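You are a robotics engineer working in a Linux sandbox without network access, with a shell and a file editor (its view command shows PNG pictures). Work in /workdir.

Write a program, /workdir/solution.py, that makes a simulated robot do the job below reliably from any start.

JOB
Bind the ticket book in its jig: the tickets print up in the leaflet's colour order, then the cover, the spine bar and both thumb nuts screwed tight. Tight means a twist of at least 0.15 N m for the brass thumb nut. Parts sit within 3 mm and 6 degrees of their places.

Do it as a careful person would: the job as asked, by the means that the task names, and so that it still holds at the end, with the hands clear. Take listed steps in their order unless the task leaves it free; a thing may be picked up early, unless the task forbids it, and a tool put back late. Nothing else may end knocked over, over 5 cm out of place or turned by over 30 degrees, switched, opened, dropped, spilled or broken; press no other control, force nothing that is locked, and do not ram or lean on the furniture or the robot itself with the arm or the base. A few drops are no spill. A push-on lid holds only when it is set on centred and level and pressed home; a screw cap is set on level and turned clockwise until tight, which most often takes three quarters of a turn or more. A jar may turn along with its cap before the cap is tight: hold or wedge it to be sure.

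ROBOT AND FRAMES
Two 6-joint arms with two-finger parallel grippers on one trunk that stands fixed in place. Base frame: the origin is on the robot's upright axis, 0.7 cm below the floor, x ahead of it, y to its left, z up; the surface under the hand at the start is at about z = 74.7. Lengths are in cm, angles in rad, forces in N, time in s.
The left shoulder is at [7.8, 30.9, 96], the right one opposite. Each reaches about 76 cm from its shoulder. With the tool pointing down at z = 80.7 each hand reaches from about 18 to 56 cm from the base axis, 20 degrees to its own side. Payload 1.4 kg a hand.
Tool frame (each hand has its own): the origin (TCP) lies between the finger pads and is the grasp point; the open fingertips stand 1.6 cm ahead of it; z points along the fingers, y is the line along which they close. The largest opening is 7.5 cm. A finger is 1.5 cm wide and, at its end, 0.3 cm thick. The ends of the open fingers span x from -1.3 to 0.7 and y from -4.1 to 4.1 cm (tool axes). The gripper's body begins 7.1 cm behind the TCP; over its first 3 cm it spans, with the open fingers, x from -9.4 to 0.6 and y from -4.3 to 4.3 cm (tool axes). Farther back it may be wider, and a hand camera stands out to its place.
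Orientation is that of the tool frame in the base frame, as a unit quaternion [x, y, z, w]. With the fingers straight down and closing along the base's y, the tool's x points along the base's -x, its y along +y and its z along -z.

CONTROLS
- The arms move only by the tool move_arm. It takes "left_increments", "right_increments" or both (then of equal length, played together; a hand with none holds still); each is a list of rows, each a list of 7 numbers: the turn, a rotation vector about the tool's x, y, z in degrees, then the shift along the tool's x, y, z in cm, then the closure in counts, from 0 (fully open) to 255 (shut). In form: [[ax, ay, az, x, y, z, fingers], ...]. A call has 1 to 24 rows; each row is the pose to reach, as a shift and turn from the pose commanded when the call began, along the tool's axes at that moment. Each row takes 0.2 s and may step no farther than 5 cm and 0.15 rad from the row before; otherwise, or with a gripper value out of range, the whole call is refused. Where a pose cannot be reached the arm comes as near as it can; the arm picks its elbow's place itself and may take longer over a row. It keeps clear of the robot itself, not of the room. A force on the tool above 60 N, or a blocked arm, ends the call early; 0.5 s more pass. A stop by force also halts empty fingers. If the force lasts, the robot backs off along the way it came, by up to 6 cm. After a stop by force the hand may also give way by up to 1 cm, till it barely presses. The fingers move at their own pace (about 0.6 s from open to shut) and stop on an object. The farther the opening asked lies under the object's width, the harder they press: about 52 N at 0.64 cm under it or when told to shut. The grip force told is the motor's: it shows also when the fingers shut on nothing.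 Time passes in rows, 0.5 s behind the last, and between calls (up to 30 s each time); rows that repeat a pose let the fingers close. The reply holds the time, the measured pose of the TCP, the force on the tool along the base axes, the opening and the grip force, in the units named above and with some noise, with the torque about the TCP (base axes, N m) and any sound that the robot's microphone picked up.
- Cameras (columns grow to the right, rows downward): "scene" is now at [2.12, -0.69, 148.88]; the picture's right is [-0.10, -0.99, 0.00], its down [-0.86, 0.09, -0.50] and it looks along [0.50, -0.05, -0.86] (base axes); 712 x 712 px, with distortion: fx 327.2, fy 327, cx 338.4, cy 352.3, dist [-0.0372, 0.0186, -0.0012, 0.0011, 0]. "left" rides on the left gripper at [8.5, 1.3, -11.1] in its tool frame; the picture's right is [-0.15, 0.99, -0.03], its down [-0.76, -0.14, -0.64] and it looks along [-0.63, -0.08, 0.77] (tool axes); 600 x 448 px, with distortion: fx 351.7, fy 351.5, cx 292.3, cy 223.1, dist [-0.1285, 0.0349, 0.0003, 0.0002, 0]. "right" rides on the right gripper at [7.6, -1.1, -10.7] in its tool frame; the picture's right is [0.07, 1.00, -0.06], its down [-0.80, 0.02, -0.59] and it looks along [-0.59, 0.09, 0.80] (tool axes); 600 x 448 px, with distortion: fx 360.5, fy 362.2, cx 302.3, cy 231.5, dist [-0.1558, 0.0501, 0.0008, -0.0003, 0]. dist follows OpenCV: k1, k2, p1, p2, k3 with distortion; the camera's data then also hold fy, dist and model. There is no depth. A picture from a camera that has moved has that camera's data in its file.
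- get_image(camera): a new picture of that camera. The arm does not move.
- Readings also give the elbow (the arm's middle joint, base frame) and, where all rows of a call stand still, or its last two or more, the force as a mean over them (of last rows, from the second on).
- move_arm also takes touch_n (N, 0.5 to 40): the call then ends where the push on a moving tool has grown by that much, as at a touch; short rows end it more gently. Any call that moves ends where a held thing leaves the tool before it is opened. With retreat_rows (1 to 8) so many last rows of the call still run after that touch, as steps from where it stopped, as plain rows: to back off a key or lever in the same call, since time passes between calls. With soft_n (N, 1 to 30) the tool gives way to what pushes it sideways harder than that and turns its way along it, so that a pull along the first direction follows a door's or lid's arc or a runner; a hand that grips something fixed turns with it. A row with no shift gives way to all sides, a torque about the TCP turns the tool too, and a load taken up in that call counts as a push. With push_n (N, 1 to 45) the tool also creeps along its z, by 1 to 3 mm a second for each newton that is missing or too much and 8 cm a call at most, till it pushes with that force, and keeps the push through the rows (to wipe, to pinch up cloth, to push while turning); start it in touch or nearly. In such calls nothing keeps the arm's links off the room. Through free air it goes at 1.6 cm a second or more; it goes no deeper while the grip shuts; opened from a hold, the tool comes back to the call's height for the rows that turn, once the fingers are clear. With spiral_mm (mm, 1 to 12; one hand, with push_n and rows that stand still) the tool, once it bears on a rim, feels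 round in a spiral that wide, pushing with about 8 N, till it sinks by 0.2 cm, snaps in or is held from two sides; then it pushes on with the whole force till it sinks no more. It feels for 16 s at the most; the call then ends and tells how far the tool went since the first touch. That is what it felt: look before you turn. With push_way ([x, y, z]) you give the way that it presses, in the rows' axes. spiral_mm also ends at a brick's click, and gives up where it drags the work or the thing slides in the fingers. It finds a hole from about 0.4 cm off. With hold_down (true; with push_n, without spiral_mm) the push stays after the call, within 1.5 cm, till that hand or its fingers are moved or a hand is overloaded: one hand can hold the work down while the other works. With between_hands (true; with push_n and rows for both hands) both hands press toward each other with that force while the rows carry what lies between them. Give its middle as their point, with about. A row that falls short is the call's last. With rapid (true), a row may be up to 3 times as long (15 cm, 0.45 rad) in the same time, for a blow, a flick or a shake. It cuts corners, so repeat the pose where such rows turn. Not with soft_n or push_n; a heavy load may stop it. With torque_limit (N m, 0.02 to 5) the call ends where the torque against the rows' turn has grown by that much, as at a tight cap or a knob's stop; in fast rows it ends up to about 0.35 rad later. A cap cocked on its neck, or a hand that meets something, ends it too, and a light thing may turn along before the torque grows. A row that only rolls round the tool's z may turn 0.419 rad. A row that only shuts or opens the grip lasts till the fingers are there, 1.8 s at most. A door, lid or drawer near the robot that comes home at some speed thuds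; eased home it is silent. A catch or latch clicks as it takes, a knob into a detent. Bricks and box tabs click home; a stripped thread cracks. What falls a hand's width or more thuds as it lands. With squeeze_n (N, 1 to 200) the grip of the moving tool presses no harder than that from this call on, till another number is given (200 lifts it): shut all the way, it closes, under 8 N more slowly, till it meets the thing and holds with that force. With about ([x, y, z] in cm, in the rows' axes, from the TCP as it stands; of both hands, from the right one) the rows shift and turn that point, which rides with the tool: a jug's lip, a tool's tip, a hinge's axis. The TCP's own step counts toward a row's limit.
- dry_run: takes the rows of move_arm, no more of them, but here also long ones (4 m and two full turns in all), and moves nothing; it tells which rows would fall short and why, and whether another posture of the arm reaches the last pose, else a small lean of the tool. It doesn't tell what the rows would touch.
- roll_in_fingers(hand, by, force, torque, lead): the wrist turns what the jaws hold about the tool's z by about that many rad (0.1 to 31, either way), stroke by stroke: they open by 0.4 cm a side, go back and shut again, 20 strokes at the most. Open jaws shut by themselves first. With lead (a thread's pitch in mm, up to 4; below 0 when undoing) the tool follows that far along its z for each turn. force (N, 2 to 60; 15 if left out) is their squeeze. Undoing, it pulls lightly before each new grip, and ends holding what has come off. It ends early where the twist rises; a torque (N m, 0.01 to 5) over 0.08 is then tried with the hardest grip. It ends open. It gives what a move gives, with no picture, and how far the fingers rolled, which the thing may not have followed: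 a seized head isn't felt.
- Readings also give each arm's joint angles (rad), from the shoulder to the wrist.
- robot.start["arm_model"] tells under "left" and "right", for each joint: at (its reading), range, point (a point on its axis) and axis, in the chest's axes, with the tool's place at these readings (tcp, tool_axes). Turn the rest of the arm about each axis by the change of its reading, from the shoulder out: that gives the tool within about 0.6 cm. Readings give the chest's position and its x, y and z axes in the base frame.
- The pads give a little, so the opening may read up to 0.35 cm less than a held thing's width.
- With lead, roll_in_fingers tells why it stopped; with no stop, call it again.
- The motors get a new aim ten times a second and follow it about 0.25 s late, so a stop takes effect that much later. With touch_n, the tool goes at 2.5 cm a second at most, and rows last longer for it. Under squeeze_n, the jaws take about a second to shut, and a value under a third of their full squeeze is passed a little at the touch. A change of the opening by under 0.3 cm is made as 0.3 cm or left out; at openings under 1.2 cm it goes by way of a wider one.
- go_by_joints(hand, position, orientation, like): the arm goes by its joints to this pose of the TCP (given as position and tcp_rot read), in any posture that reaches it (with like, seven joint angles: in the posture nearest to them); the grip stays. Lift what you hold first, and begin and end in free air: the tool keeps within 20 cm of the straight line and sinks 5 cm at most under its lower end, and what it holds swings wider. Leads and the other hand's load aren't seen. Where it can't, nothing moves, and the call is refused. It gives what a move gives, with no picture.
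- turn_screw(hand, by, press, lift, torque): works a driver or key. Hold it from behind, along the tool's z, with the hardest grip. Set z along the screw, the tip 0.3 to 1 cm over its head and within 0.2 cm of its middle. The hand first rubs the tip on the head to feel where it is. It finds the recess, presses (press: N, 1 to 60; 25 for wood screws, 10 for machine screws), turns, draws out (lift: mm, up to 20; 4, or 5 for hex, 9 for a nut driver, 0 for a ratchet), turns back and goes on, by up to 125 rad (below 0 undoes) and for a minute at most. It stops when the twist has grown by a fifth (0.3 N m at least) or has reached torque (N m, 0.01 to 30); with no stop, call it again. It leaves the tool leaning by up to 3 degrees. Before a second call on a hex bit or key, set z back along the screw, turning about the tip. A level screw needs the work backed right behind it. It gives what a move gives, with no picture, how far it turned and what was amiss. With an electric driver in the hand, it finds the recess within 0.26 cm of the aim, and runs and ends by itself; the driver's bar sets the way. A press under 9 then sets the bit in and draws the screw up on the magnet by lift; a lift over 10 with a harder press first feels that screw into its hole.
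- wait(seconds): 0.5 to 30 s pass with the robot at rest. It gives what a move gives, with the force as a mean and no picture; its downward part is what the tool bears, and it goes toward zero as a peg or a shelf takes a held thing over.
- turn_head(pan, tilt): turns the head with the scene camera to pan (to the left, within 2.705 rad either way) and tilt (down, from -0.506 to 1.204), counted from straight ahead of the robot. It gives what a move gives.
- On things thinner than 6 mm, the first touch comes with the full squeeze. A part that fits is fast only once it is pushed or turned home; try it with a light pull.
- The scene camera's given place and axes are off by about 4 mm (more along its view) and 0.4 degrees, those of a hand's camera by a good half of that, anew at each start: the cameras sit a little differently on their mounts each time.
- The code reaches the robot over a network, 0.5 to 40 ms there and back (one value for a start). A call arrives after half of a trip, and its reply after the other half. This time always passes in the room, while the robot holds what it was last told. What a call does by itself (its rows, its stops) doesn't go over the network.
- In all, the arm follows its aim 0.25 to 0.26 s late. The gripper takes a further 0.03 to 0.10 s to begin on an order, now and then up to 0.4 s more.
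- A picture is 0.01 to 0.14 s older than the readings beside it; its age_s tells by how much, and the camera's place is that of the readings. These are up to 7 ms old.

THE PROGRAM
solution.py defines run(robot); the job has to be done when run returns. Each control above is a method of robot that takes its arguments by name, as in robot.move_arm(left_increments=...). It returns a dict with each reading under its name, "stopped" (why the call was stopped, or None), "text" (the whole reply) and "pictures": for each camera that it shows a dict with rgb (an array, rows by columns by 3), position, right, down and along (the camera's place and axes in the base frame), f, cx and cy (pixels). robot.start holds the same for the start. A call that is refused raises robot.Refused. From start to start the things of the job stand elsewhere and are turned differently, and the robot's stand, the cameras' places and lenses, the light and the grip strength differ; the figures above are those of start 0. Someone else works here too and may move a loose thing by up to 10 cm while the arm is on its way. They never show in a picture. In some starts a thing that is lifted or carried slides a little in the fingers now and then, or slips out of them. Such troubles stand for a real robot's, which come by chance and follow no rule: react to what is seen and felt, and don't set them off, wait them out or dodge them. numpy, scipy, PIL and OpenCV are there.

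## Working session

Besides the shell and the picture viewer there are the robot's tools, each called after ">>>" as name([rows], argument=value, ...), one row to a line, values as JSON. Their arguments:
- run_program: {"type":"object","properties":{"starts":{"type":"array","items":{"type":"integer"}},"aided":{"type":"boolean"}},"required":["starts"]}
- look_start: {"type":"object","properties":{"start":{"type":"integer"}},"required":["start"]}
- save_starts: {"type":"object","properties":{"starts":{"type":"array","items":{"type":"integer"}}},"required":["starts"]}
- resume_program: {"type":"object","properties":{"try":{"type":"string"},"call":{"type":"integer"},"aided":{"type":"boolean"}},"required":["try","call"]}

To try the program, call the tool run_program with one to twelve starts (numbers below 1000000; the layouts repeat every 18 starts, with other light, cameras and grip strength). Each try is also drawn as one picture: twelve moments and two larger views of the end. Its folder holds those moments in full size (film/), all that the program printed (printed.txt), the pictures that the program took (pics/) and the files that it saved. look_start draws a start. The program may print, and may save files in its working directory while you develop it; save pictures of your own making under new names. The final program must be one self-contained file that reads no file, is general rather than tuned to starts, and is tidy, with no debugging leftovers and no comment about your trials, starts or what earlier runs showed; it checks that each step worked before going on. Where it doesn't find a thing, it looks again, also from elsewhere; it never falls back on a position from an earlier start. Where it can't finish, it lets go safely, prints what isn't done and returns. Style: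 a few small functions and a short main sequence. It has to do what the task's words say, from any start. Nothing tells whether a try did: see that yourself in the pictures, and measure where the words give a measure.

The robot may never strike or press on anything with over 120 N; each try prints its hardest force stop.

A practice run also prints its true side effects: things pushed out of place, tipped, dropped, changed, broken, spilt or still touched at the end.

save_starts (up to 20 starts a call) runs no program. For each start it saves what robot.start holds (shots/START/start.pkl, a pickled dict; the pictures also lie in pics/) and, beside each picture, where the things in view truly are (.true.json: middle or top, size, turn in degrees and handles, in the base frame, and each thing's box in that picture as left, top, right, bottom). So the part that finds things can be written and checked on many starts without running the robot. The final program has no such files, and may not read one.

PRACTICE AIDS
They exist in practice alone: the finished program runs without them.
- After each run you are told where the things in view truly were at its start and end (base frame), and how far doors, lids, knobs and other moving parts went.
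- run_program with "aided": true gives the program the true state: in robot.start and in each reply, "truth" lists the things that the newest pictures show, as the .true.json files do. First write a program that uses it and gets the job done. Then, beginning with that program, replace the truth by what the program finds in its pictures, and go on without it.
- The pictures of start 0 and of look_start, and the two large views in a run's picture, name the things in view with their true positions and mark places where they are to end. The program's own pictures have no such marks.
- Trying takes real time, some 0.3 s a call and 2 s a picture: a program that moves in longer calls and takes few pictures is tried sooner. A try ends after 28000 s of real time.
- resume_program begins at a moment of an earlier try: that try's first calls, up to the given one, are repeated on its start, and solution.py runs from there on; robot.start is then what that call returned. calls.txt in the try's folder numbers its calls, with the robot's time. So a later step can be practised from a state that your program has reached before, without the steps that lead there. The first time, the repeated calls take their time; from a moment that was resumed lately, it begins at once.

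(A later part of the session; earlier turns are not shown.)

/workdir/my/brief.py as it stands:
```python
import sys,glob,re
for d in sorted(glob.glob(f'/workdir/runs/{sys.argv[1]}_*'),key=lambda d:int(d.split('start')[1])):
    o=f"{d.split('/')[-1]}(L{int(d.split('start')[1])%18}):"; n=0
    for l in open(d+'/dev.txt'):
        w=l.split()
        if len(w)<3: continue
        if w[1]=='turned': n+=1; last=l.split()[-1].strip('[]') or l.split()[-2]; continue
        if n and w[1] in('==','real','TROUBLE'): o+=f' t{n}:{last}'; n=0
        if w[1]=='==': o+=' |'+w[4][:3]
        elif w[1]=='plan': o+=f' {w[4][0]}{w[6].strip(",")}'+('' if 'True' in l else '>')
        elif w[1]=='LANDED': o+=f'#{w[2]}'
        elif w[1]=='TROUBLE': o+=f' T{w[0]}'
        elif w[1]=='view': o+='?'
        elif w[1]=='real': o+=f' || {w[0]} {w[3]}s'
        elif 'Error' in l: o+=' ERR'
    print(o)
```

>>> run_program(starts=[1,2,3,4,5,6,7,8,9,11])

```text
start 1: the program ran to its end; ended at 1343 s after 1300 calls; force stops 0; side effects: tbook back was pushed out of place; picture: runs/023_start1/film.png
truly, at the start (base frame, cm): red gift ticket middle [31.0, -19.8, 76.3], turned 78.0 degrees; orange gift ticket middle [40.8, -35.6, 76.3], turned -95.0 degrees; yellow gift ticket middle [47.8, 24.7, 76.3], turned -74.0 degrees; green gift ticket middle [29.8, -34.6, 76.3], turned -85.0 degrees; blue gift ticket middle [35.4, 26.1, 76.3], turned -98.0 degrees; purple gift ticket middle [46.1, 10.1, 76.3], turned 96.0 degrees; pink gift ticket middle [34.2, 11.7, 76.3], turned 83.0 degrees; ticket book cover middle [42.9, -21.1, 76.3], turned -90.0 degrees; spine bar middle [22.4, -22.2, 75.8], turned -112.0 degrees; brass thumb nut middle [53.1, 2.5, 75.9], turned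 91.0 degrees; brass thumb nut middle [51.5, -8.0, 75.9], turned -148.0 degrees; grey project board middle [36.9, -4.8, 75.6], turned -96.0 degrees; ticket book back middle [41.7, -5.3, 77.8], turned -96.0 degrees; ticket book leaflet middle [70.1, -7.2, 87.7], turned -105.0 degrees
truly, at the end (base frame, cm): red gift ticket middle [32.7, -4.8, 75.7], turned 45.0 degrees; orange gift ticket middle [32.7, -4.8, 75.9], turned 45.0 degrees; yellow gift ticket middle [32.7, -4.8, 76.1], turned 45.0 degrees; green gift ticket middle [32.7, -4.8, 76.3], turned 45.0 degrees; blue gift ticket middle [32.7, -4.8, 76.5], turned 45.0 degrees; purple gift ticket middle [32.7, -4.8, 76.7], turned 45.0 degrees; pink gift ticket middle [32.7, -4.8, 76.9], turned 45.0 degrees; ticket book cover middle [32.7, -4.8, 77.1], turned 45.0 degrees; spine bar middle [30.4, -1.9, 77.4], turned 15.0 degrees; brass thumb nut middle [45.5, -8.2, 75.9], turned 107.0 degrees; brass thumb nut middle [43.2, -8.9, 76.7], turned -83.0 degrees; ticket book back middle [32.7, -4.8, 77.1], turned 45.0 degrees; grey project board middle [36.9, -4.7, 75.6], turned -96.0 degrees
Trying again: the nut doesn't go onto the posts.
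Trying again: the nut isn't between the fingers.
Stopped: the nut can't be fitted. Not done: nut, nut.

start 2: the program ran to its end; ended at 1051 s after 964 calls; force stops 0; side effects: tbook back tipped; tbook back was pushed out of place; picture: runs/023_start2/film.png
truly, at the start (base frame, cm): red gift ticket middle [38.2, -22.6, 76.5], turned -90.0 degrees; orange gift ticket middle [39.1, -8.7, 76.5], turned 88.0 degrees; yellow gift ticket middle [54.1, 20.4, 76.5], turned 91.0 degrees; green gift ticket middle [50.7, -9.9, 76.5], turned -102.0 degrees; blue gift ticket middle [48.9, -23.6, 76.5], turned 99.0 degrees; purple gift ticket middle [43.9, 36.7, 76.5], turned -115.0 degrees; pink gift ticket middle [55.6, 35.5, 76.5], turned -102.0 degrees; ticket book cover middle [42.6, 21.9, 76.5], turned -89.0 degrees; spine bar middle [55.6, -11.3, 76.0], turned 76.0 degrees; brass thumb nut middle [39.3, 39.7, 76.1], turned 95.0 degrees; brass thumb nut middle [29.3, -28.6, 76.1], turned 120.0 degrees; grey project board middle [45.2, 6.2, 75.9], turned -96.0 degrees; ticket book back middle [50.0, 5.7, 78.0], turned -96.0 degrees
truly, at the end (base frame, cm): red gift ticket middle [38.0, 5.3, 78.2], turned 91.0 degrees; orange gift ticket middle [38.0, 5.3, 78.0], turned 92.0 degrees; yellow gift ticket middle [38.0, 5.3, 77.8], turned 92.0 degrees; green gift ticket middle [38.1, 5.4, 77.6], turned 92.0 degrees; blue gift ticket middle [38.1, 5.4, 77.4], turned 92.0 degrees; purple gift ticket middle [38.1, 5.4, 77.2], turned 92.0 degrees; pink gift ticket middle [38.2, 5.4, 77.1], turned 92.0 degrees; ticket book cover middle [38.2, 5.5, 76.9], turned 90.0 degrees; spine bar middle [43.4, 8.7, 77.5], turned -6.0 degrees; brass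 thumb nut middle [35.6, 15.9, 76.1], turned 158.0 degrees; ticket book back middle [38.1, 5.4, 77.5], turned 91.0 degrees
Trying again: the nut can't be lined up with the posts.
Stopped: the nut can't be fitted. Not done: nut, nut.

start 3: the program ran to its end; ended at 688 s after 450 calls; force stops 0; side effects: none; picture: runs/023_start3/film.png
truly, at the start (base frame, cm): red gift ticket middle [58.5, -25.8, 75.3], turned 73.0 degrees; orange gift ticket middle [59.8, -11.0, 75.3], turned -104.0 degrees; yellow gift ticket middle [48.2, -25.2, 75.3], turned 95.0 degrees; green gift ticket middle [61.3, 32.8, 75.3], turned 99.0 degrees; blue gift ticket middle [61.1, 18.9, 75.3], turned 80.0 degrees; purple gift ticket middle [49.7, 33.1, 75.3], turned -125.0 degrees; pink gift ticket middle [49.2, 19.5, 75.3], turned 86.0 degrees; ticket book cover middle [48.6, -11.1, 75.3], turned -79.0 degrees; spine bar middle [54.9, 21.6, 74.8], turned 102.0 degrees; brass thumb nut middle [41.8, -19.7, 74.9], turned -132.0 degrees; brass thumb nut middle [38.4, -2.3, 74.9], turned -165.0 degrees; grey project board middle [52.9, 4.0, 74.7], turned -92.0 degrees; ticket book back middle [57.7, 3.8, 76.8], turned -92.0 degrees
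truly, at the end (base frame, cm): red gift ticket middle [57.6, 3.9, 75.5], turned -92.0 degrees; orange gift ticket middle [48.0, 4.0, 74.5], turned -92.0 degrees; yellow gift ticket middle [48.2, -25.2, 75.3], turned 95.0 degrees; green gift ticket middle [61.3, 32.8, 75.3], turned 99.0 degrees; blue gift ticket middle [61.1, 18.9, 75.3], turned 80.0 degrees; purple gift ticket middle [49.7, 33.1, 75.3], turned -125.0 degrees; pink gift ticket middle [49.2, 19.5, 75.3], turned 86.0 degrees; ticket book cover middle [48.6, -11.1, 75.3], turned -79.0 degrees; spine bar middle [54.9, 21.6, 74.8], turned 102.0 degrees; brass thumb nut middle [41.8, -19.7, 74.9], turned -132.0 degrees; brass thumb nut middle [38.4, -2.3, 74.9], turned -165.0 degrees
Trying again: the orange isn't between the fingers.
Trying again: the orange isn't between the fingers.
Trying again: the orange isn't between the fingers.
Trying again: the orange isn't between the fingers.
Trying again: the orange isn't between the fingers.
Trying again: the orange isn't between the fingers.
Trying again: the orange isn't between the fingers.
Trying again: the orange isn't between the fingers.
Trying again: the orange isn't between the fingers.
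Stopped: the orange can't be fitted. Not done: orange, yellow, green, blue, purple, pink, cover, bar, nut, nut.

start 4: the program ran to its end; ended at 1199 s after 815 calls; force stops 0; side effects: none; picture: runs/023_start4/film.png
truly, at the start (base frame, cm): red gift ticket middle [52.0, 6.8, 75.4], turned 72.0 degrees; orange gift ticket middle [41.9, 22.2, 75.4], turned 74.0 degrees; yellow gift ticket middle [52.9, 21.3, 75.4], turned 103.0 degrees; green gift ticket middle [48.9, -25.4, 75.4], turned -91.0 degrees; blue gift ticket middle [40.6, 7.2, 75.4], turned -92.0 degrees; purple gift ticket middle [35.7, -38.7, 75.4], turned -92.0 degrees; pink gift ticket middle [36.9, -23.3, 75.4], turned -106.0 degrees; ticket book cover middle [47.9, -39.8, 75.4], turned -99.0 degrees; spine bar middle [55.6, -26.4, 74.9], turned -87.0 degrees; brass thumb nut middle [45.3, 5.5, 75.0], turned -42.0 degrees; brass thumb nut middle [30.1, -17.0, 75.0], turned 81.0 degrees; grey project board middle [43.1, -8.5, 74.7], turned -96.0 degrees; ticket book back middle [48.0, -9.0, 77.0], turned -96.0 degrees; ticket book leaflet middle [75.4, -16.9, 86.8], turned -99.0 degrees
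truly, at the end (base frame, cm): red gift ticket middle [48.1, -9.0, 75.6], turned -96.0 degrees; orange gift ticket middle [48.1, -9.0, 75.8], turned -96.0 degrees; yellow gift ticket middle [48.1, -8.9, 76.0], turned -96.0 degrees; green gift ticket middle [48.1, -8.9, 76.2], turned -96.0 degrees; blue gift ticket middle [48.1, -9.0, 76.4], turned -96.0 degrees; purple gift ticket middle [48.1, -9.0, 76.6], turned -96.0 degrees; pink gift ticket middle [48.1, -9.0, 76.8], turned -96.0 degrees; ticket book cover middle [48.1, -8.9, 77.0], turned -96.0 degrees; spine bar middle [50.0, -9.2, 77.5], turned -96.0 degrees; brass thumb nut middle [50.3, -5.7, 78.4], turned -83.0 degrees; brass thumb nut middle [49.5, -12.7, 78.4], turned 121.0 degrees

start 5: the program ran to its end; ended at 1383 s after 1019 calls; force stops 0; side effects: none; picture: runs/023_start5/film.png
truly, at the start (base frame, cm): red gift ticket middle [48.2, 22.1, 76.0], turned 75.0 degrees; orange gift ticket middle [36.2, 22.1, 76.0], turned -114.0 degrees; yellow gift ticket middle [46.5, -38.8, 76.0], turned 52.0 degrees; green gift ticket middle [47.2, 7.5, 76.0], turned -116.0 degrees; blue gift ticket middle [46.8, -24.2, 76.0], turned 62.0 degrees; purple gift ticket middle [35.8, 7.4, 76.0], turned 78.0 degrees; pink gift ticket middle [34.8, -23.0, 76.0], turned 119.0 degrees; ticket book cover middle [34.3, -38.2, 76.0], turned 63.0 degrees; spine bar middle [26.9, 11.1, 75.5], turned -53.0 degrees; brass thumb nut middle [54.3, 12.4, 75.6], turned -61.0 degrees; brass thumb nut middle [28.9, 3.3, 75.6], turned -39.0 degrees; ticket book back middle [44.8, -8.1, 77.5], turned -91.0 degrees; grey project board middle [39.9, -8.0, 75.4], turned -91.0 degrees; pack of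 backing boards middle [55.8, 59.8, 75.0], turned -4.0 degrees; ticket book leaflet middle [69.8, -0.8, 87.4], turned -95.0 degrees
truly, at the end (base frame, cm): red gift ticket middle [44.7, -8.1, 76.5], turned -92.0 degrees; orange gift ticket middle [44.8, -8.1, 76.7], turned -92.0 degrees; yellow gift ticket middle [44.8, -8.1, 76.9], turned -92.0 degrees; green gift ticket middle [44.8, -8.1, 77.1], turned -92.0 degrees; blue gift ticket middle [44.9, -8.1, 77.3], turned -92.0 degrees; purple gift ticket middle [44.9, -8.1, 77.4], turned -92.0 degrees; pink gift ticket middle [44.9, -8.1, 77.6], turned -92.0 degrees; ticket book cover middle [45.0, -8.1, 77.8], turned -92.0 degrees; spine bar middle [46.8, -8.1, 78.1], turned -92.0 degrees; brass thumb nut middle [47.2, -4.7, 79.4], turned -106.0 degrees; brass thumb nut middle [46.9, -11.7, 79.0], turned 69.0 degrees; grey project board middle [39.9, -8.0, 75.4], turned -91.0 degrees; ticket book back middle [45.0, -8.1, 77.8], turned -92.0 degrees
Trying again: the nut is nowhere to be seen.
Trying again: the nut is nowhere to be seen.
Trying again: no hand can bring the nut to the posts.
Trying again: the nut is nowhere to be seen.
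Trying again: the nut is nowhere to be seen.
Trying again: the nut is nowhere to be seen.
Trying again: the nut is nowhere to be seen.
Trying again: the nut is nowhere to be seen.
Trying again: the nut is nowhere to be seen.
Stopped: the nut can't be fitted. Not done: nut.

start 6: the program ran to its end; ended at 1907 s after 1521 calls; force stops 0; side effects: none; picture: runs/023_start6/film.png
truly, at the start (base frame, cm): red gift ticket middle [54.9, 35.4, 76.6], turned 85.0 degrees; orange gift ticket middle [42.7, 19.9, 76.6], turned 81.0 degrees; yellow gift ticket middle [45.0, -26.2, 76.7], turned 109.0 degrees; green gift ticket middle [44.2, -11.3, 76.7], turned 96.0 degrees; blue gift ticket middle [42.7, 34.3, 76.7], turned -105.0 degrees; purple gift ticket middle [56.8, -26.5, 76.7], turned -102.0 degrees; pink gift ticket middle [55.2, 20.5, 76.7], turned 69.0 degrees; ticket book cover middle [55.7, -10.9, 76.7], turned -107.0 degrees; spine bar middle [35.0, -8.0, 76.2], turned 97.0 degrees; brass thumb nut middle [48.3, -20.3, 76.3], turned -12.0 degrees; brass thumb nut middle [37.7, -25.2, 76.3], turned -167.0 degrees
truly, at the end (base frame, cm): red gift ticket middle [53.0, 4.5, 76.9], turned -89.0 degrees; orange gift ticket middle [53.1, 4.5, 77.1], turned -88.0 degrees; yellow gift ticket middle [53.1, 4.5, 77.3], turned -88.0 degrees; green gift ticket middle [53.1, 4.5, 77.5], turned -88.0 degrees; blue gift ticket middle [53.1, 4.5, 77.7], turned -89.0 degrees; purple gift ticket middle [53.1, 4.5, 77.9], turned -88.0 degrees; pink gift ticket middle [53.1, 4.5, 78.1], turned -88.0 degrees; ticket book cover middle [53.0, 4.5, 78.3], turned -88.0 degrees; spine bar middle [54.9, 4.5, 78.8], turned 91.0 degrees;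 brass thumb nut middle [54.9, 8.1, 79.7], turned -63.0 degrees; brass thumb nut middle [55.0, 1.0, 79.7], turned 102.0 degrees
Trying again: the purple can't be lined up with the posts.
Trying again: the nut isn't on its post.
Trying again: the nut isn't on its post.

start 7: the program ran to its end; ended at 1289 s after 866 calls; force stops 0; side effects: none; picture: runs/023_start7/film.png
truly, at the start (base frame, cm): red gift ticket middle [42.5, -3.6, 74.8], turned 126.0 degrees; orange gift ticket middle [43.7, -18.5, 74.8], turned 104.0 degrees; yellow gift ticket middle [41.2, 25.8, 74.8], turned -66.0 degrees; green gift ticket middle [54.4, -3.9, 74.8], turned 95.0 degrees; blue gift ticket middle [55.1, -17.6, 74.8], turned -91.0 degrees; purple gift ticket middle [40.7, 39.9, 74.8], turned 98.0 degrees; pink gift ticket middle [51.8, 40.8, 74.8], turned 108.0 degrees; ticket book cover middle [52.6, 27.2, 74.9], turned 111.0 degrees; spine bar middle [60.3, 21.9, 74.4], turned -86.0 degrees; brass thumb nut middle [33.3, -12.4, 74.5], turned -58.0 degrees; brass thumb nut middle [61.0, 9.1, 74.5], turned -82.0 degrees; grey project board middle [46.4, 11.3, 74.2], turned -87.0 degrees; ticket book back middle [51.1, 11.5, 76.3], turned -87.0 degrees
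truly, at the end (base frame, cm): red gift ticket middle [51.1, 11.5, 75.1], turned -88.0 degrees; orange gift ticket middle [51.2, 11.5, 75.3], turned -88.0 degrees; yellow gift ticket middle [51.1, 11.5, 75.4], turned -87.0 degrees; green gift ticket middle [51.1, 11.5, 75.6], turned -87.0 degrees; blue gift ticket middle [51.1, 11.5, 75.8], turned -87.0 degrees; purple gift ticket middle [51.1, 11.5, 76.0], turned -88.0 degrees; pink gift ticket middle [51.1, 11.5, 76.2], turned -88.0 degrees; ticket book cover middle [51.2, 11.5, 76.4], turned -88.0 degrees; spine bar middle [52.9, 11.6, 76.9], turned -88.0 degrees; brass thumb nut middle [53.0, 8.2, 77.7], turned 102.0 degrees; brass thumb nut middle [52.8, 15.0, 77.7], turned -97.0 degrees; grey project board middle [46.4, 11.3, 74.2], turned -87.0 degrees
Trying again: no hand can bring the orange to the posts.
Trying again: the bar doesn't lie as it did.
Trying again: the bar doesn't lie as it did.
Trying again: the bar doesn't lie as it did.
Trying again: the bar doesn't lie as it did.

start 8: the program ran to its end; ended at 526 s after 394 calls; force stops 0; side effects: none; picture: runs/023_start8/film.png
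truly, at the start (base frame, cm): red gift ticket middle [48.3, 30.5, 74.8], turned -104.0 degrees; orange gift ticket middle [37.8, 14.7, 74.8], turned -110.0 degrees; yellow gift ticket middle [36.7, 29.6, 74.8], turned -73.0 degrees; green gift ticket middle [50.9, -14.6, 74.8], turned -72.0 degrees; blue gift ticket middle [39.8, -15.2, 74.8], turned -101.0 degrees; purple gift ticket middle [49.6, 16.2, 74.8], turned 99.0 degrees; pink gift ticket middle [40.3, -30.1, 74.8], turned 73.0 degrees; ticket book cover middle [51.4, -29.6, 74.9], turned -91.0 degrees; spine bar middle [26.3, 5.6, 74.1], turned -69.0 degrees; brass thumb nut middle [29.4, 21.9, 74.4], turned -158.0 degrees; brass thumb nut middle [56.5, -13.0, 74.4], turned 50.0 degrees; grey project board middle [43.0, 0.1, 74.2], turned -87.0 degrees; ticket book back middle [47.8, 0.3, 76.4], turned -87.0 degrees; ticket book leaflet middle [74.2, 9.5, 86.3], turned -86.0 degrees
truly, at the end (base frame, cm): red gift ticket middle [47.7, 0.3, 75.1], turned -87.0 degrees; orange gift ticket middle [47.8, 0.3, 75.2], turned -87.0 degrees; yellow gift ticket middle [47.8, 0.4, 75.4], turned -87.0 degrees; green gift ticket middle [47.7, 0.2, 75.6], turned -87.0 degrees; blue gift ticket middle [47.7, 0.2, 75.8], turned -87.0 degrees; purple gift ticket middle [47.8, 0.3, 76.0], turned -87.0 degrees; pink gift ticket middle [47.8, 0.3, 76.2], turned -87.0 degrees; ticket book cover middle [47.7, 0.2, 76.4], turned -87.0 degrees; spine bar middle [26.3, 5.6, 74.0], turned -69.0 degrees; brass thumb nut middle [29.4, 21.9, 74.4], turned -158.0 degrees; brass thumb nut middle [56.5, -13.0, 74.4], turned 50.0 degrees
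Trying again: no hand can bring the bar to the posts.
Trying again: no hand can bring the bar to the posts.
Trying again: no hand can bring the bar to the posts.
Trying again: no hand can bring the bar to the posts.
Trying again: no hand can bring the bar to the posts.
Trying again: no hand can bring the bar to the posts.
Trying again: no hand can bring the bar to the posts.
Trying again: no hand can bring the bar to the posts.
Trying again: no hand can bring the bar to the posts.
Trying again: no hand can bring the bar to the posts.
Stopped: the bar can't be fitted. Not done: bar, nut, nut.

start 9: the program ran to its end; ended at 1223 s after 846 calls; force stops 0; side effects: none; picture: runs/023_start9/film.png
truly, at the start (base frame, cm): red gift ticket middle [46.9, -14.6, 76.2], turned -82.0 degrees; orange gift ticket middle [36.2, 16.0, 76.2], turned 110.0 degrees; yellow gift ticket middle [35.5, -28.6, 76.2], turned -83.0 degrees; green gift ticket middle [36.6, 30.0, 76.2], turned -125.0 degrees; blue gift ticket middle [48.4, 29.5, 76.2], turned 65.0 degrees; purple gift ticket middle [35.8, -14.4, 76.2], turned 101.0 degrees; pink gift ticket middle [47.1, -28.7, 76.2], turned -85.0 degrees; ticket book cover middle [48.4, 15.3, 76.2], turned 114.0 degrees; spine bar middle [35.0, 1.1, 75.7], turned 68.0 degrees; brass thumb nut middle [26.9, -1.8, 75.8], turned 122.0 degrees; brass thumb nut middle [24.8, 4.6, 75.2], turned 61.0 degrees; grey project board middle [40.7, 0.6, 75.5], turned -91.0 degrees; ticket book back middle [45.4, 0.5, 77.7], turned -91.0 degrees
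truly, at the end (base frame, cm): red gift ticket middle [45.4, 0.5, 76.4], turned -91.0 degrees; orange gift ticket middle [45.4, 0.5, 76.6], turned -91.0 degrees; yellow gift ticket middle [45.4, 0.5, 76.8], turned -91.0 degrees; green gift ticket middle [45.4, 0.5, 76.9], turned -91.0 degrees; blue gift ticket middle [45.4, 0.5, 77.1], turned -91.0 degrees; purple gift ticket middle [45.4, 0.5, 77.3], turned -91.0 degrees; pink gift ticket middle [45.4, 0.5, 77.5], turned -91.0 degrees; ticket book cover middle [45.4, 0.5, 77.7], turned -91.0 degrees; spine bar middle [47.2, 0.6, 78.2], turned 90.0 degrees; brass thumb nut middle [47.1, -2.9, 79.0], turned 6.0 degrees; brass thumb nut middle [47.2, 3.9, 79.0], turned -24.0 degrees
Trying again: the nut doesn't lie as it did.
Stopped: the nut isn't on its post. Not done: the last check.

start 11: the program ran to its end; ended at 1028 s after 961 calls; force stops 0; side effects: tbook back was pushed out of place; picture: runs/023_start11/film.png
truly, at the start (base frame, cm): red gift ticket middle [43.1, -40.0, 75.9], turned -116.0 degrees; orange gift ticket middle [44.5, -26.2, 75.9], turned 85.0 degrees; yellow gift ticket middle [55.5, -26.7, 75.9], turned 85.0 degrees; green gift ticket middle [48.0, 19.9, 75.9], turned -81.0 degrees; blue gift ticket middle [46.6, 5.9, 75.9], turned 79.0 degrees; purple gift ticket middle [59.5, 18.8, 75.9], turned 72.0 degrees; pink gift ticket middle [54.5, -41.4, 75.9], turned 113.0 degrees; ticket book cover middle [58.6, 4.8, 76.0], turned 87.0 degrees; spine bar middle [36.8, -23.5, 75.4], turned 84.0 degrees; brass thumb nut middle [50.4, -1.2, 75.5], turned -125.0 degrees; brass thumb nut middle [65.6, -6.2, 75.5], turned -76.0 degrees; grey project board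 middle [49.9, -10.5, 75.3], turned -94.0 degrees; ticket book back middle [54.8, -10.9, 77.5], turned -94.0 degrees
truly, at the end (base frame, cm): red gift ticket middle [43.7, -6.7, 75.4], turned -98.0 degrees; orange gift ticket middle [43.7, -6.7, 75.6], turned -98.0 degrees; yellow gift ticket middle [43.7, -6.7, 75.7], turned -98.0 degrees; green gift ticket middle [43.7, -6.7, 75.9], turned -98.0 degrees; blue gift ticket middle [43.7, -6.7, 76.1], turned -98.0 degrees; purple gift ticket middle [43.7, -6.7, 76.3], turned -98.0 degrees; pink gift ticket middle [43.7, -6.7, 76.5], turned -98.0 degrees; ticket book cover middle [43.7, -6.7, 76.7], turned -97.0 degrees; spine bar middle [45.5, -7.0, 77.2], turned -98.0 degrees; brass thumb nut middle [45.1, -10.4, 78.7], turned -133.0 degrees; brass thumb nut middle [65.6, -6.1, 75.5], turned -76.0 degrees
Trying again: the purple isn't between the fingers.
Trying again: the purple isn't between the fingers.
Trying again: the nut doesn't go onto the posts.
Trying again: no hand can bring the nut to the posts.
Trying again: no hand can bring the nut to the posts.
Trying again: no hand can bring the nut to the posts.
Trying again: no hand can bring the nut to the posts.
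Trying again: no hand can bring the nut to the posts.
Trying again: no hand can bring the nut to the posts.
Trying again: no hand can bring the nut to the posts.
Trying again: no hand can bring the nut to the posts.
Trying again: no hand can bring the nut to the posts.
Stopped: the nut can't be fitted. Not done: nut, nut.
```

```bash
cd /workdir; python3 my/brief.py 023
```

```text
023_start1(L1): |red r5#0 |ora r5#0 |yel l-12#0 |gre r5#0 |blu l-12#0 |pur l5> l-12#0 |pin l-12#0 |cov r5#0 |bar r5#0 |nut r5 T[992] l-19#0 r5> r-31> r31> r25> r15> l25> r5#0 r-5 t2:0.06 T[1296] || [1300] 6007s
023_start2(L2): |red r-25#2 |ora l-5#0 |yel l5#0 |gre r-25#1 |blu r-25#0 |pur l5#0 |pin l5#0 |cov l5#0 |bar r-31??#0 |nut r-19? T[650] l-31> l-19#0 l-12> l-19#0 l-12> l-19#0 l-12> l-19#0 l-12> t4:0.07 || [964] 2917s
023_start3(L3): |red r-19> l25#1 |ora r-31> l25 T[150] l25 T[187] l25 T[224] l25 T[261] l25 T[298] l25 T[335] l25 T[372] l25 T[409] l25 T[446] || [450] 646s
023_start4(L4): |red l5> r5#0 |ora l-31#0 |yel l5> r5#0 |gre r5#0 |blu r-12#0 |pur r5#0 |pin r5#0 |cov r5#0 |bar r-5#0 |nut r5#0 t18:0.4 |nut r5#0 t19:0.38 || [815] 3503s
023_start5(L5): |red l-19#0 |ora l-19#0 |yel r5#0 |gre r-19??#0 |blu r5#0 |pur r5#0 |pin r5#0 |cov r5#0 |bar r5#0 |nut r5#0 t16:0.48 |nut l-19#0 t1:0.11 T[667] T[707] T[737] T[780] T[831] T[876] T[929] T[978] T[1018] || [1019] 2804s
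023_start6(L6): |red l5#1 |ora l5#2 |yel r25#0 |gre r25#0 |blu l5#0 |pur r25 T[651] r25#0 |pin l5#0 |cov r-19> l5#4 |bar l-25#1 |nut r-31?#0????????????? t16:0.03 T[1188] T[1201]?? t4:0.45 |nut r-5> l-19#0? t22:0.42 || [1521] 5402s
023_start7(L7): |red l-5#0 |ora T[109] r5> l5#0 |yel l5#0 |gre r15> l5#0 |blu r5> l5#0 |pur l5#0 |pin l5#0 |cov l5#0 |bar l15? T[453] l31> T[462] l15? T[470] l15? T[476] l15#0 |nut l5#0 t14:0.42 |nut l-25#0 t15:0.39 || [866] 3071s
023_start8(L8): |red l-12#0 |ora l-12#0 |yel l-12#1 |gre r15#0 |blu r15#0 |pur l5> l-12#0 |pin r15#0 |cov r15#0 |bar T[353] T[355] T[357] T[359] T[361] T[363] T[365] T[371]? T[384]? T[393] || [394] 815s
023_start9(L9): |red r-5#0 |ora l15#0 |yel r-5#0 |gre l25#0 |blu l-19#0 |pur r-5#0 |pin r-5#0 |cov l5> l-5#1 |bar l-5#1 |nut r5#0 t17:0.66 |nut r15> T[642] l5#0 t16:0.38 || [846] 3523s
023_start11(L11): |red r5#0 |ora r5#0 |yel r5#0 |gre l15> r5#0 |blu l5> r15#0 |pur l15> T[273] l15> T[292] l15> r5#0 |pin r-12#0 |cov l-38>?? r5?#0 |bar r5#0 |nut r-12 T[912] T[928] T[932] T[936] T[940] T[944] T[948] T[952] T[956] T[960] || [961] 3058s
```

```bash
cd /workdir; ls; wc -l src/*; cat src/00_const* src/10_camera* src/20_grid*
```

```text
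__pycache__
my
pics
runs
shots
solution.py
src
start0
   54 src/00_const.py
  116 src/10_camera.py
  124 src/20_grid.py
   43 src/30_kin.py
   57 src/40_board.py
  129 src/50_parts.py
  154 src/55_find.py
  277 src/60_arm.py
  128 src/70_bench.py
  161 src/80_plan.py
  303 src/90_job.py
 1546 total
"""Binds the ticket book: the tickets in the leaflet's order, the cover, the spine bar and two thumb nuts.

The arms are soft and their readings are off, so each hand finds its true pose from the grid that is printed
on the board. Lengths are in cells of that grid (about a centimetre), unless they are marked as cm.
"""
from collections import namedtuple
from itertools import product

import cv2
import numpy as np
from scipy.optimize import least_squares, linear_sum_assignment
from scipy.spatial.transform import Rotation as Rot

# The kit. Sizes: width, length, thickness, and how far the holes lie from the middle line.
BOARD = np.array([32.0, 80.0])
BOARD_HEIGHT = 75.0  # cm; a first guess, which the calibration replaces
POSTS = np.array([[6.9, -3.6, 4.17], [6.9, 3.6, 4.17]])
JIG_WALL, BACK_TOP, RAIL_TOP, TABLE_TOP = 1.5, 1.1, 0.8, -1.0
SIZES = {"ticket": (5.2, 11.8, 0.2, 1.9), "cover": (5.4, 12.0, 0.25, 1.9),
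         "bar": (1.4, 11.0, 0.8, 0.0), "nut": (1.8, 1.8, 1.0, 0.0)}
HOLE_RADIUS, NOTCH_X = 0.27, -0.65

# Hue (degrees) and saturation, taken against the grey of the board.
TICKETS = {"blue": (-157, 0.48), "green": (126, 0.38), "orange": (34, 0.8), "pink": (-17, 0.26),
           "purple": (-75, 0.32), "red": (-3, 0.76), "yellow": (52, 0.73)}
COLOURS = {**TICKETS, "cover": (34, 0.43), "bar": (22, 0.42), "nut": (45, 0.8)}

# The robot, in cm and rad. Joints: swing, shoulder, elbow, wrist pitch, wrist yaw, roll.
DOWN = np.diag([-1.0, 1.0, -1.0])
ARM_BASE = np.array([6.0, 30.0, 96.0])
ARM_LINKS = np.array([[2, 0, 0], [0, 0, 26.4], [24.5, 0, 6], [0, 0, -7.4], [0, 0, 0], [-4.4, 0, -16.63]])
JOINT_RANGE = np.array([[-1.5, -1.4, -1.15, -3.0, -1.4, -2.03], [1.5, 2.0, 1.4, -0.06, 1.4, 2.03]])
SAG = np.array([0, 0, 0, 0.0008, 0, 0])
FRICTION = np.array([0.006, 0.018, 0.015, 0.011, 0.012, 0.01])
KICKS = np.array([[0.013, 0.04, 0.031, 0.016, 0.021, 0.021], [0.014, 0.033, 0.021, 0.014, 0.02, 0.021]])
KICK_GAIN = np.array([1.8, 1.5, 1.3, 2.0, 2.1, 2.0])
FINGER = np.array([[-5.6, 0, -6.0], [-4.06, 0, -3.5], [-1.86, 0, 0], [-0.53, 0, 1.5], [0.54, 0, 1.5],
                   [0.54, 0.31, 1.5], [0.6, 0.47, 0], [0.6, 1.02, -2], [0.6, 2.3, -5], [0.6, 2.7, -7.2]])
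HAND = np.array([[x, side * y, z] for side in (1, -1)
                 for x, y, z in ((-9.4, 4.3, -7.1), (0.6, 6, -7.1), (6.5, 3.5, -8.5), (10.8, 3.5, -11))])

# Working figures. A slack bounds the three shifts and the three turns of a pose.
TRAVEL_HEIGHT = 8.5
SURVEY = [(-10, 28, 14, -50, 0), (5, 26, 9, 10, -10), (-9, 8, 11, 20, 5), (4, 1, 12, 45, 0), (5, -1, 8.5, 90, -10)]
SURPRISE = np.repeat([1.6, 0.07], 3)
FLAT = [1, 1, 1e-5, 1e-6, 1e-6, 0.2]
ROUGH = np.array([0.3, 0.3, 0.3, 0.03, 0.03, 0.04])
CLOSE = np.array([0.14, 0.14, 0.11, 0.014, 0.014, 0.02])
HOVER = np.array([0.2, 0.2, 0.1, 0.012, 0.02, 0.05])
SEATED = np.array([0.25, 0.25, 0.25, 0.04, 0.06, 0.05])
LEANS = (5, -5, 15, -12, 25, -19, -25, -31)
SQUEEZE, HARD_SQUEEZE = 15, 200  # N
TIGHT = 0.3  # N m; twice what the job asks, since the joints' friction blurs the reading
FIRST_TURN, STROKE_ROWS, MOST_TURNS, MOST_MOVES = 20, 23, 9, 10


# ---------------------------------------------------------------- poses and pictures

def first(items):
    return items[0]


def turn(axis, degrees):
    return cv2.Rodrigues(np.eye(3)["xyz".index(axis)] * np.radians(degrees))[0]


def frame(rotation=np.eye(3), origin=(0, 0, 0)):
    pose = np.eye(4)
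    pose[:3, :3], pose[:3, 3] = rotation, origin
    return pose


def inverse(pose):
    return frame(pose[:3, :3].T, -pose[:3, :3].T @ pose[:3, 3])


def apply(pose, points):
    return np.asarray(points, float) @ pose[:3, :3].T + pose[:3, 3]


def nudged(pose, twist):
    """The pose shifted by twist[:3] and turned about its own origin by twist[3:]."""
    return frame(Rot.from_rotvec(twist[3:]).as_matrix() @ pose[:3, :3], pose[:3, 3] + twist[:3])


def shifted(pose, x=0.0, y=0.0, z=0.0):
    return frame(pose[:3, :3], pose[:3, 3] + [x, y, z])


def yaw_of(pose):
    return np.degrees(np.arctan2(-pose[0, 1], pose[1, 1]))


def tilt_of(pose):
    return np.degrees(np.arccos(min(abs(pose[2, 2]), 1)))


def twist_between(start, goal):
    return np.r_[goal[:3, 3] - start[:3, 3], Rot.from_matrix(goal[:3, :3] @ start[:3, :3].T).as_rotvec()]


def unit(vectors):
    return vectors / np.maximum(np.linalg.norm(vectors, axis=-1, keepdims=True), 1e-9)


def blur(image, sigma):
    return cv2.GaussianBlur(image, (0, 0), sigma)


def sample(image, pixels):
    """Interpolated values of an image at an array of pixels."""
    x = np.clip(pixels[..., 0], 0, image.shape[1] - 1.001)
    y = np.clip(pixels[..., 1], 0, image.shape[0] - 1.001)
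    col, row = x.astype(int), y.astype(int)
    a, b = (x - col, y - row) if image.ndim == 2 else ((x - col)[..., None], (y - row)[..., None])
    return ((image[row, col] * (1 - a) + image[row, col + 1] * a) * (1 - b)
            + (image[row + 1, col] * (1 - a) + image[row + 1, col + 1] * a) * b)


class View:
    """A picture with its lens; `read` is the camera's pose as told, `pose` the one to project with."""

    def __init__(self, picture):
        self.rgb = np.ascontiguousarray(picture["rgb"])
        self.log = np.log(self.rgb.astype(np.float32) + 8)
        self.lens = np.array([[picture["f"], 0, picture["cx"]],
                              [0, picture.get("fy", picture["f"]), picture["cy"]], [0, 0, 1.0]])
        self.dist = np.array(picture.get("dist", np.zeros(5)), float)
        axes = np.array([picture["right"], picture["down"], picture["along"]], float).T
        self.read = frame(Rot.from_matrix(axes).as_matrix(), picture["position"])
        self.pose = self.read
        self.free = np.ones(self.rgb.shape[:2], bool)

    def project(self, points):
        local = apply(inverse(self.pose), points)
        x, y = np.moveaxis(np.clip(local[..., :2] / np.maximum(local[..., 2:], 1e-3), -3, 3), -1, 0)
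        k1, k2, p1, p2, k3 = self.dist
        r = np.minimum(x * x + y * y, 3.0)
        bent = np.stack([x * k + 2 * p1 * x * y + p2 * (r + 2 * x * x),
                         y * k + p1 * (r + 2 * y * y) + 2 * p2 * x * y], -1)
        return bent * self.lens.diagonal()[:2] + self.lens[:2, 2]

    def rays(self, pixels):
        """Unit rays through pixels, in the camera's own axes."""
        flat = cv2.undistortPointsIter(np.asarray(pixels, float).reshape(-1, 1, 2), self.lens, self.dist,
                                       None, None, (cv2.TERM_CRITERIA_COUNT, 12, 0))[:, 0]
        return unit(np.c_[flat, np.ones(len(flat))])

    def on_level(self, pixels, height):
        rays = self.rays(pixels) @ self.pose[:3, :3].T
        return self.pose[:3, 3] + rays * (height - self.pose[2, 3]) / np.minimum(rays[:, 2:], -1e-3)

    def sees(self, pixels, margin=2):
        rows, cols = self.free.shape
        inside = np.all((pixels >= margin) & (pixels <= [cols - 1 - margin, rows - 1 - margin]), -1)
        return inside & self.free[np.clip(pixels[..., 1], 0, rows - 1).astype(int),
                                  np.clip(pixels[..., 0], 0, cols - 1).astype(int)]

    def from_above(self, image, centre, reach, step, height):
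        """An image redrawn as a map of a level plane; also its points and which of them are seen."""
        axes = [c + np.arange(-round(r / step), round(r / step) + 1) * step for c, r in zip(centre, reach)]
        xs, ys = np.meshgrid(*axes, indexing="ij")
        points = np.stack([xs, ys, np.full_like(xs, height)], -1)
        pixels = self.project(points)
        return cv2.remap(image, pixels.astype(np.float32), None, cv2.INTER_LINEAR), points, self.sees(pixels)


def chroma(log_rgb):
    return log_rgb - log_rgb.mean(-1, keepdims=True)


# ---------------------------------------------------------------- a hand camera's pose from the board's grid

def board_pixels(view):
    """Which pixels show the bare board, and the board's colour."""
    rows, cols = view.free.shape
    coarse = np.stack(np.meshgrid(np.arange(4, cols, 8), np.arange(4, rows, 8)), -1).reshape(-1, 2)
    spots = view.on_level(coarse, 0)
    coarse = coarse[np.all(abs(spots[:, :2]) < BOARD / 2, 1) & view.sees(coarse)]
    if len(coarse) < 100:
        return np.zeros((rows, cols), bool), np.zeros(3)
    smooth = blur(view.log, 2.0)
    colours = smooth[coarse[:, 1], coarse[:, 0]]
    tints = chroma(colours)
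    near = np.linalg.norm(tints[::5, None] - tints, axis=2) < 0.06
    colour = np.median(colours[near[near.sum(1).argmax()]], 0)
    bare = (np.linalg.norm(chroma(smooth - colour), axis=2) < 0.14) & view.free
    return cv2.erode(bare.astype(np.uint8), np.ones((5, 5))) > 0, colour


def line_points(view, bare):
    """Points on thin bright lines: their pixels, the lines' directions there and their strengths."""
    grey = blur(view.log.mean(2), 1.2)
    gx, gy = cv2.Sobel(grey, -1, 1, 0) / 8, cv2.Sobel(grey, -1, 0, 1) / 8
    xx, xy, yy = (cv2.Sobel(grey, -1, *order) / 4 for order in ((2, 0), (1, 1), (0, 2)))
    angle = 0.5 * np.arctan2(-2 * xy, yy - xx)
    bend = np.hypot((xx - yy) / 2, xy) - (xx + yy) / 2
    offset = (gx * np.cos(angle) + gy * np.sin(angle)) / np.maximum(bend, 1e-6)
    a, b, c = (blur(product * bare, 2.5) for product in (gx * gx - gy * gy, 2 * gx * gy, gx * gx + gy * gy))
    across = 0.5 * np.arctan2(b, a)
    good = bare & (abs(offset) < 0.55) & (np.hypot(a, b) > 0.45 * c) & (np.cos(2 * (angle - across)) > 0.8)
    good[:4] = good[-4:] = good[:, :4] = good[:, -4:] = False
    row, col = np.nonzero(good & (bend > 2.0 * np.median(abs(bend[bare]))))
    angle, across = angle[row, col], across[row, col]
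    pixels = np.c_[col, row] + offset[row, col, None] * np.c_[np.cos(angle), np.sin(angle)]
    return pixels, np.c_[-np.sin(across), np.cos(across)], bend[row, col]


def grid_rotation(rotation, normals):
    """Turns the camera till the lines run along the board's axes; tells which coordinate each line marks."""
    for width in (0.2, 0.15, 0.1, 0.1, 0.07, 0.07, 0.05, 0.05, 0.05):
        turned = normals @ rotation.T
        marks = abs(turned[:, :2]).argmax(1)
        along = np.eye(3)[1 - marks]
        error = (turned * along).sum(1)
        weight = 1 / (1 + (error / width) ** 2)
        step = np.linalg.lstsq(np.cross(turned, along) * weight[:, None], -error * weight, rcond=None)[0]
        rotation = Rot.from_rotvec(step).as_matrix() @ rotation
    return rotation, marks, abs(error) < 0.15


def grid_offsets(pose, rays, marks):
    """For each line point: its place on the board, its angle off the nearest line, that angle's gradient."""
    rays = rays @ pose[:3, :3].T
    spots = pose[:3, 3] - rays * pose[2, 3] / rays[:, 2:]
    across, along = np.eye(3)[marks], np.eye(3)[1 - marks]
    to_line = spots + across * (np.round(spots) - spots) - pose[:3, 3]
    normals = unit(np.cross(to_line, along))
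    gradient = np.c_[normals / np.linalg.norm(to_line, axis=1, keepdims=True), np.cross(rays, normals)]
    return spots, (normals * rays).sum(1), gradient


def grid_phase(pose, rays, marks):
    """The camera's height and its place within a cell, from the richest patch of lines."""
    rays = rays @ pose[:3, :3].T
    slopes = -rays[:, :2] / rays[:, 2:]
    near = np.linalg.norm(slopes[::25, None] - slopes, axis=2) * pose[2, 3] < 6
    richest = np.minimum(near @ (marks * 1.0), near @ (1.0 - marks)).argmax()
    heights = pose[2, 3] * np.linspace(0.8, 1.25, 180)
    waves = np.array([np.exp(2j * np.pi * np.outer(heights, slopes[near[richest] & (marks == k), k])).sum(1)
                      for k in (0, 1)])
    best = abs(waves).sum(0).argmax()
    place = -np.angle(waves[:, best]) / (2 * np.pi)
    place += np.round(pose[:2, 3] - place)
    distance = np.linalg.norm(slopes - slopes[25 * richest], axis=1) * heights[best]
    return frame(pose[:3, :3], [*place, heights[best]]), distance


def heavy_line_scores(spots, marks, strength):
    """For each axis, how well each of the five possible shifts puts the heavy lines where they are printed."""
    scores = np.zeros((2, 5))
    for k in (0, 1):
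        index, level = np.round(spots[marks == k, k]).astype(int), np.log(strength[marks == k])
        for shift in range(5):
            heavy = (index + shift) % 5 == 0
            scores[k, shift] = (level[heavy] - level.mean()).sum() / (heavy.sum() + 20)
    return scores


def locate_on_grid(view, doubt):
    """Corrects view.pose, a guess good to about `doubt` cells, by the grid; tells whether that worked."""
    view.bare, view.board_colour = board_pixels(view)
    if view.bare.sum() < 5000:
        return False
    pixels, ways, strength = line_points(view, view.bare)
    if len(pixels) < 300:
        return False
    rays = view.rays(pixels)
    steep = rays @ view.pose[2, :3] < -0.5
    if steep.sum() < 300:
        return False
    normals = unit(np.cross(rays, view.rays(pixels + ways)))[steep]
    rotation, marks, aligned = grid_rotation(view.pose[:3, :3], normals)
    rays, marks, strength = rays[steep][aligned], marks[aligned], strength[steep][aligned]
    if min(marks.sum(), (1 - marks).sum()) < 60:
        return False
    pose, distance = grid_phase(frame(rotation, view.pose[:3, 3]), rays, marks)
    for radius, width in ((6, 2), (6, 1.5), (8, 1.5), (11, 1.5), (15, 1.5), (20, 1), (40, 1), (40, 0.7), (40, 0.7)):
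        spots, error, gradient = grid_offsets(pose, rays, marks)
        weight = (distance < radius) / (1 + (error * view.lens[0, 0] / width) ** 2)
        pose = nudged(pose, np.linalg.lstsq(gradient * weight[:, None], -error * weight, rcond=None)[0])
    hits = abs(error) * view.lens[0, 0] < 0.8
    view.debug = dict(n=len(hits), frac=hits.mean(), spots=spots, marks=marks, strength=strength, hits=hits)  # DEV
    if hits.mean() < 0.85 or min(marks[hits].sum(), (1 - marks[hits]).sum()) < 50:
        return False
    scores = heavy_line_scores(spots[hits], marks[hits], strength[hits])
    view.debug["scores"] = scores  # DEV
    shifts = np.arange(-3, 4)
    for k in (0, 1):
        cost = ((pose[k, 3] + shifts - view.pose[k, 3]) / doubt) ** 2 - 40 * scores[k, shifts % 5]
        pose[k, 3] += shifts[cost.argmin()]
    view.pose = pose
    return True
```

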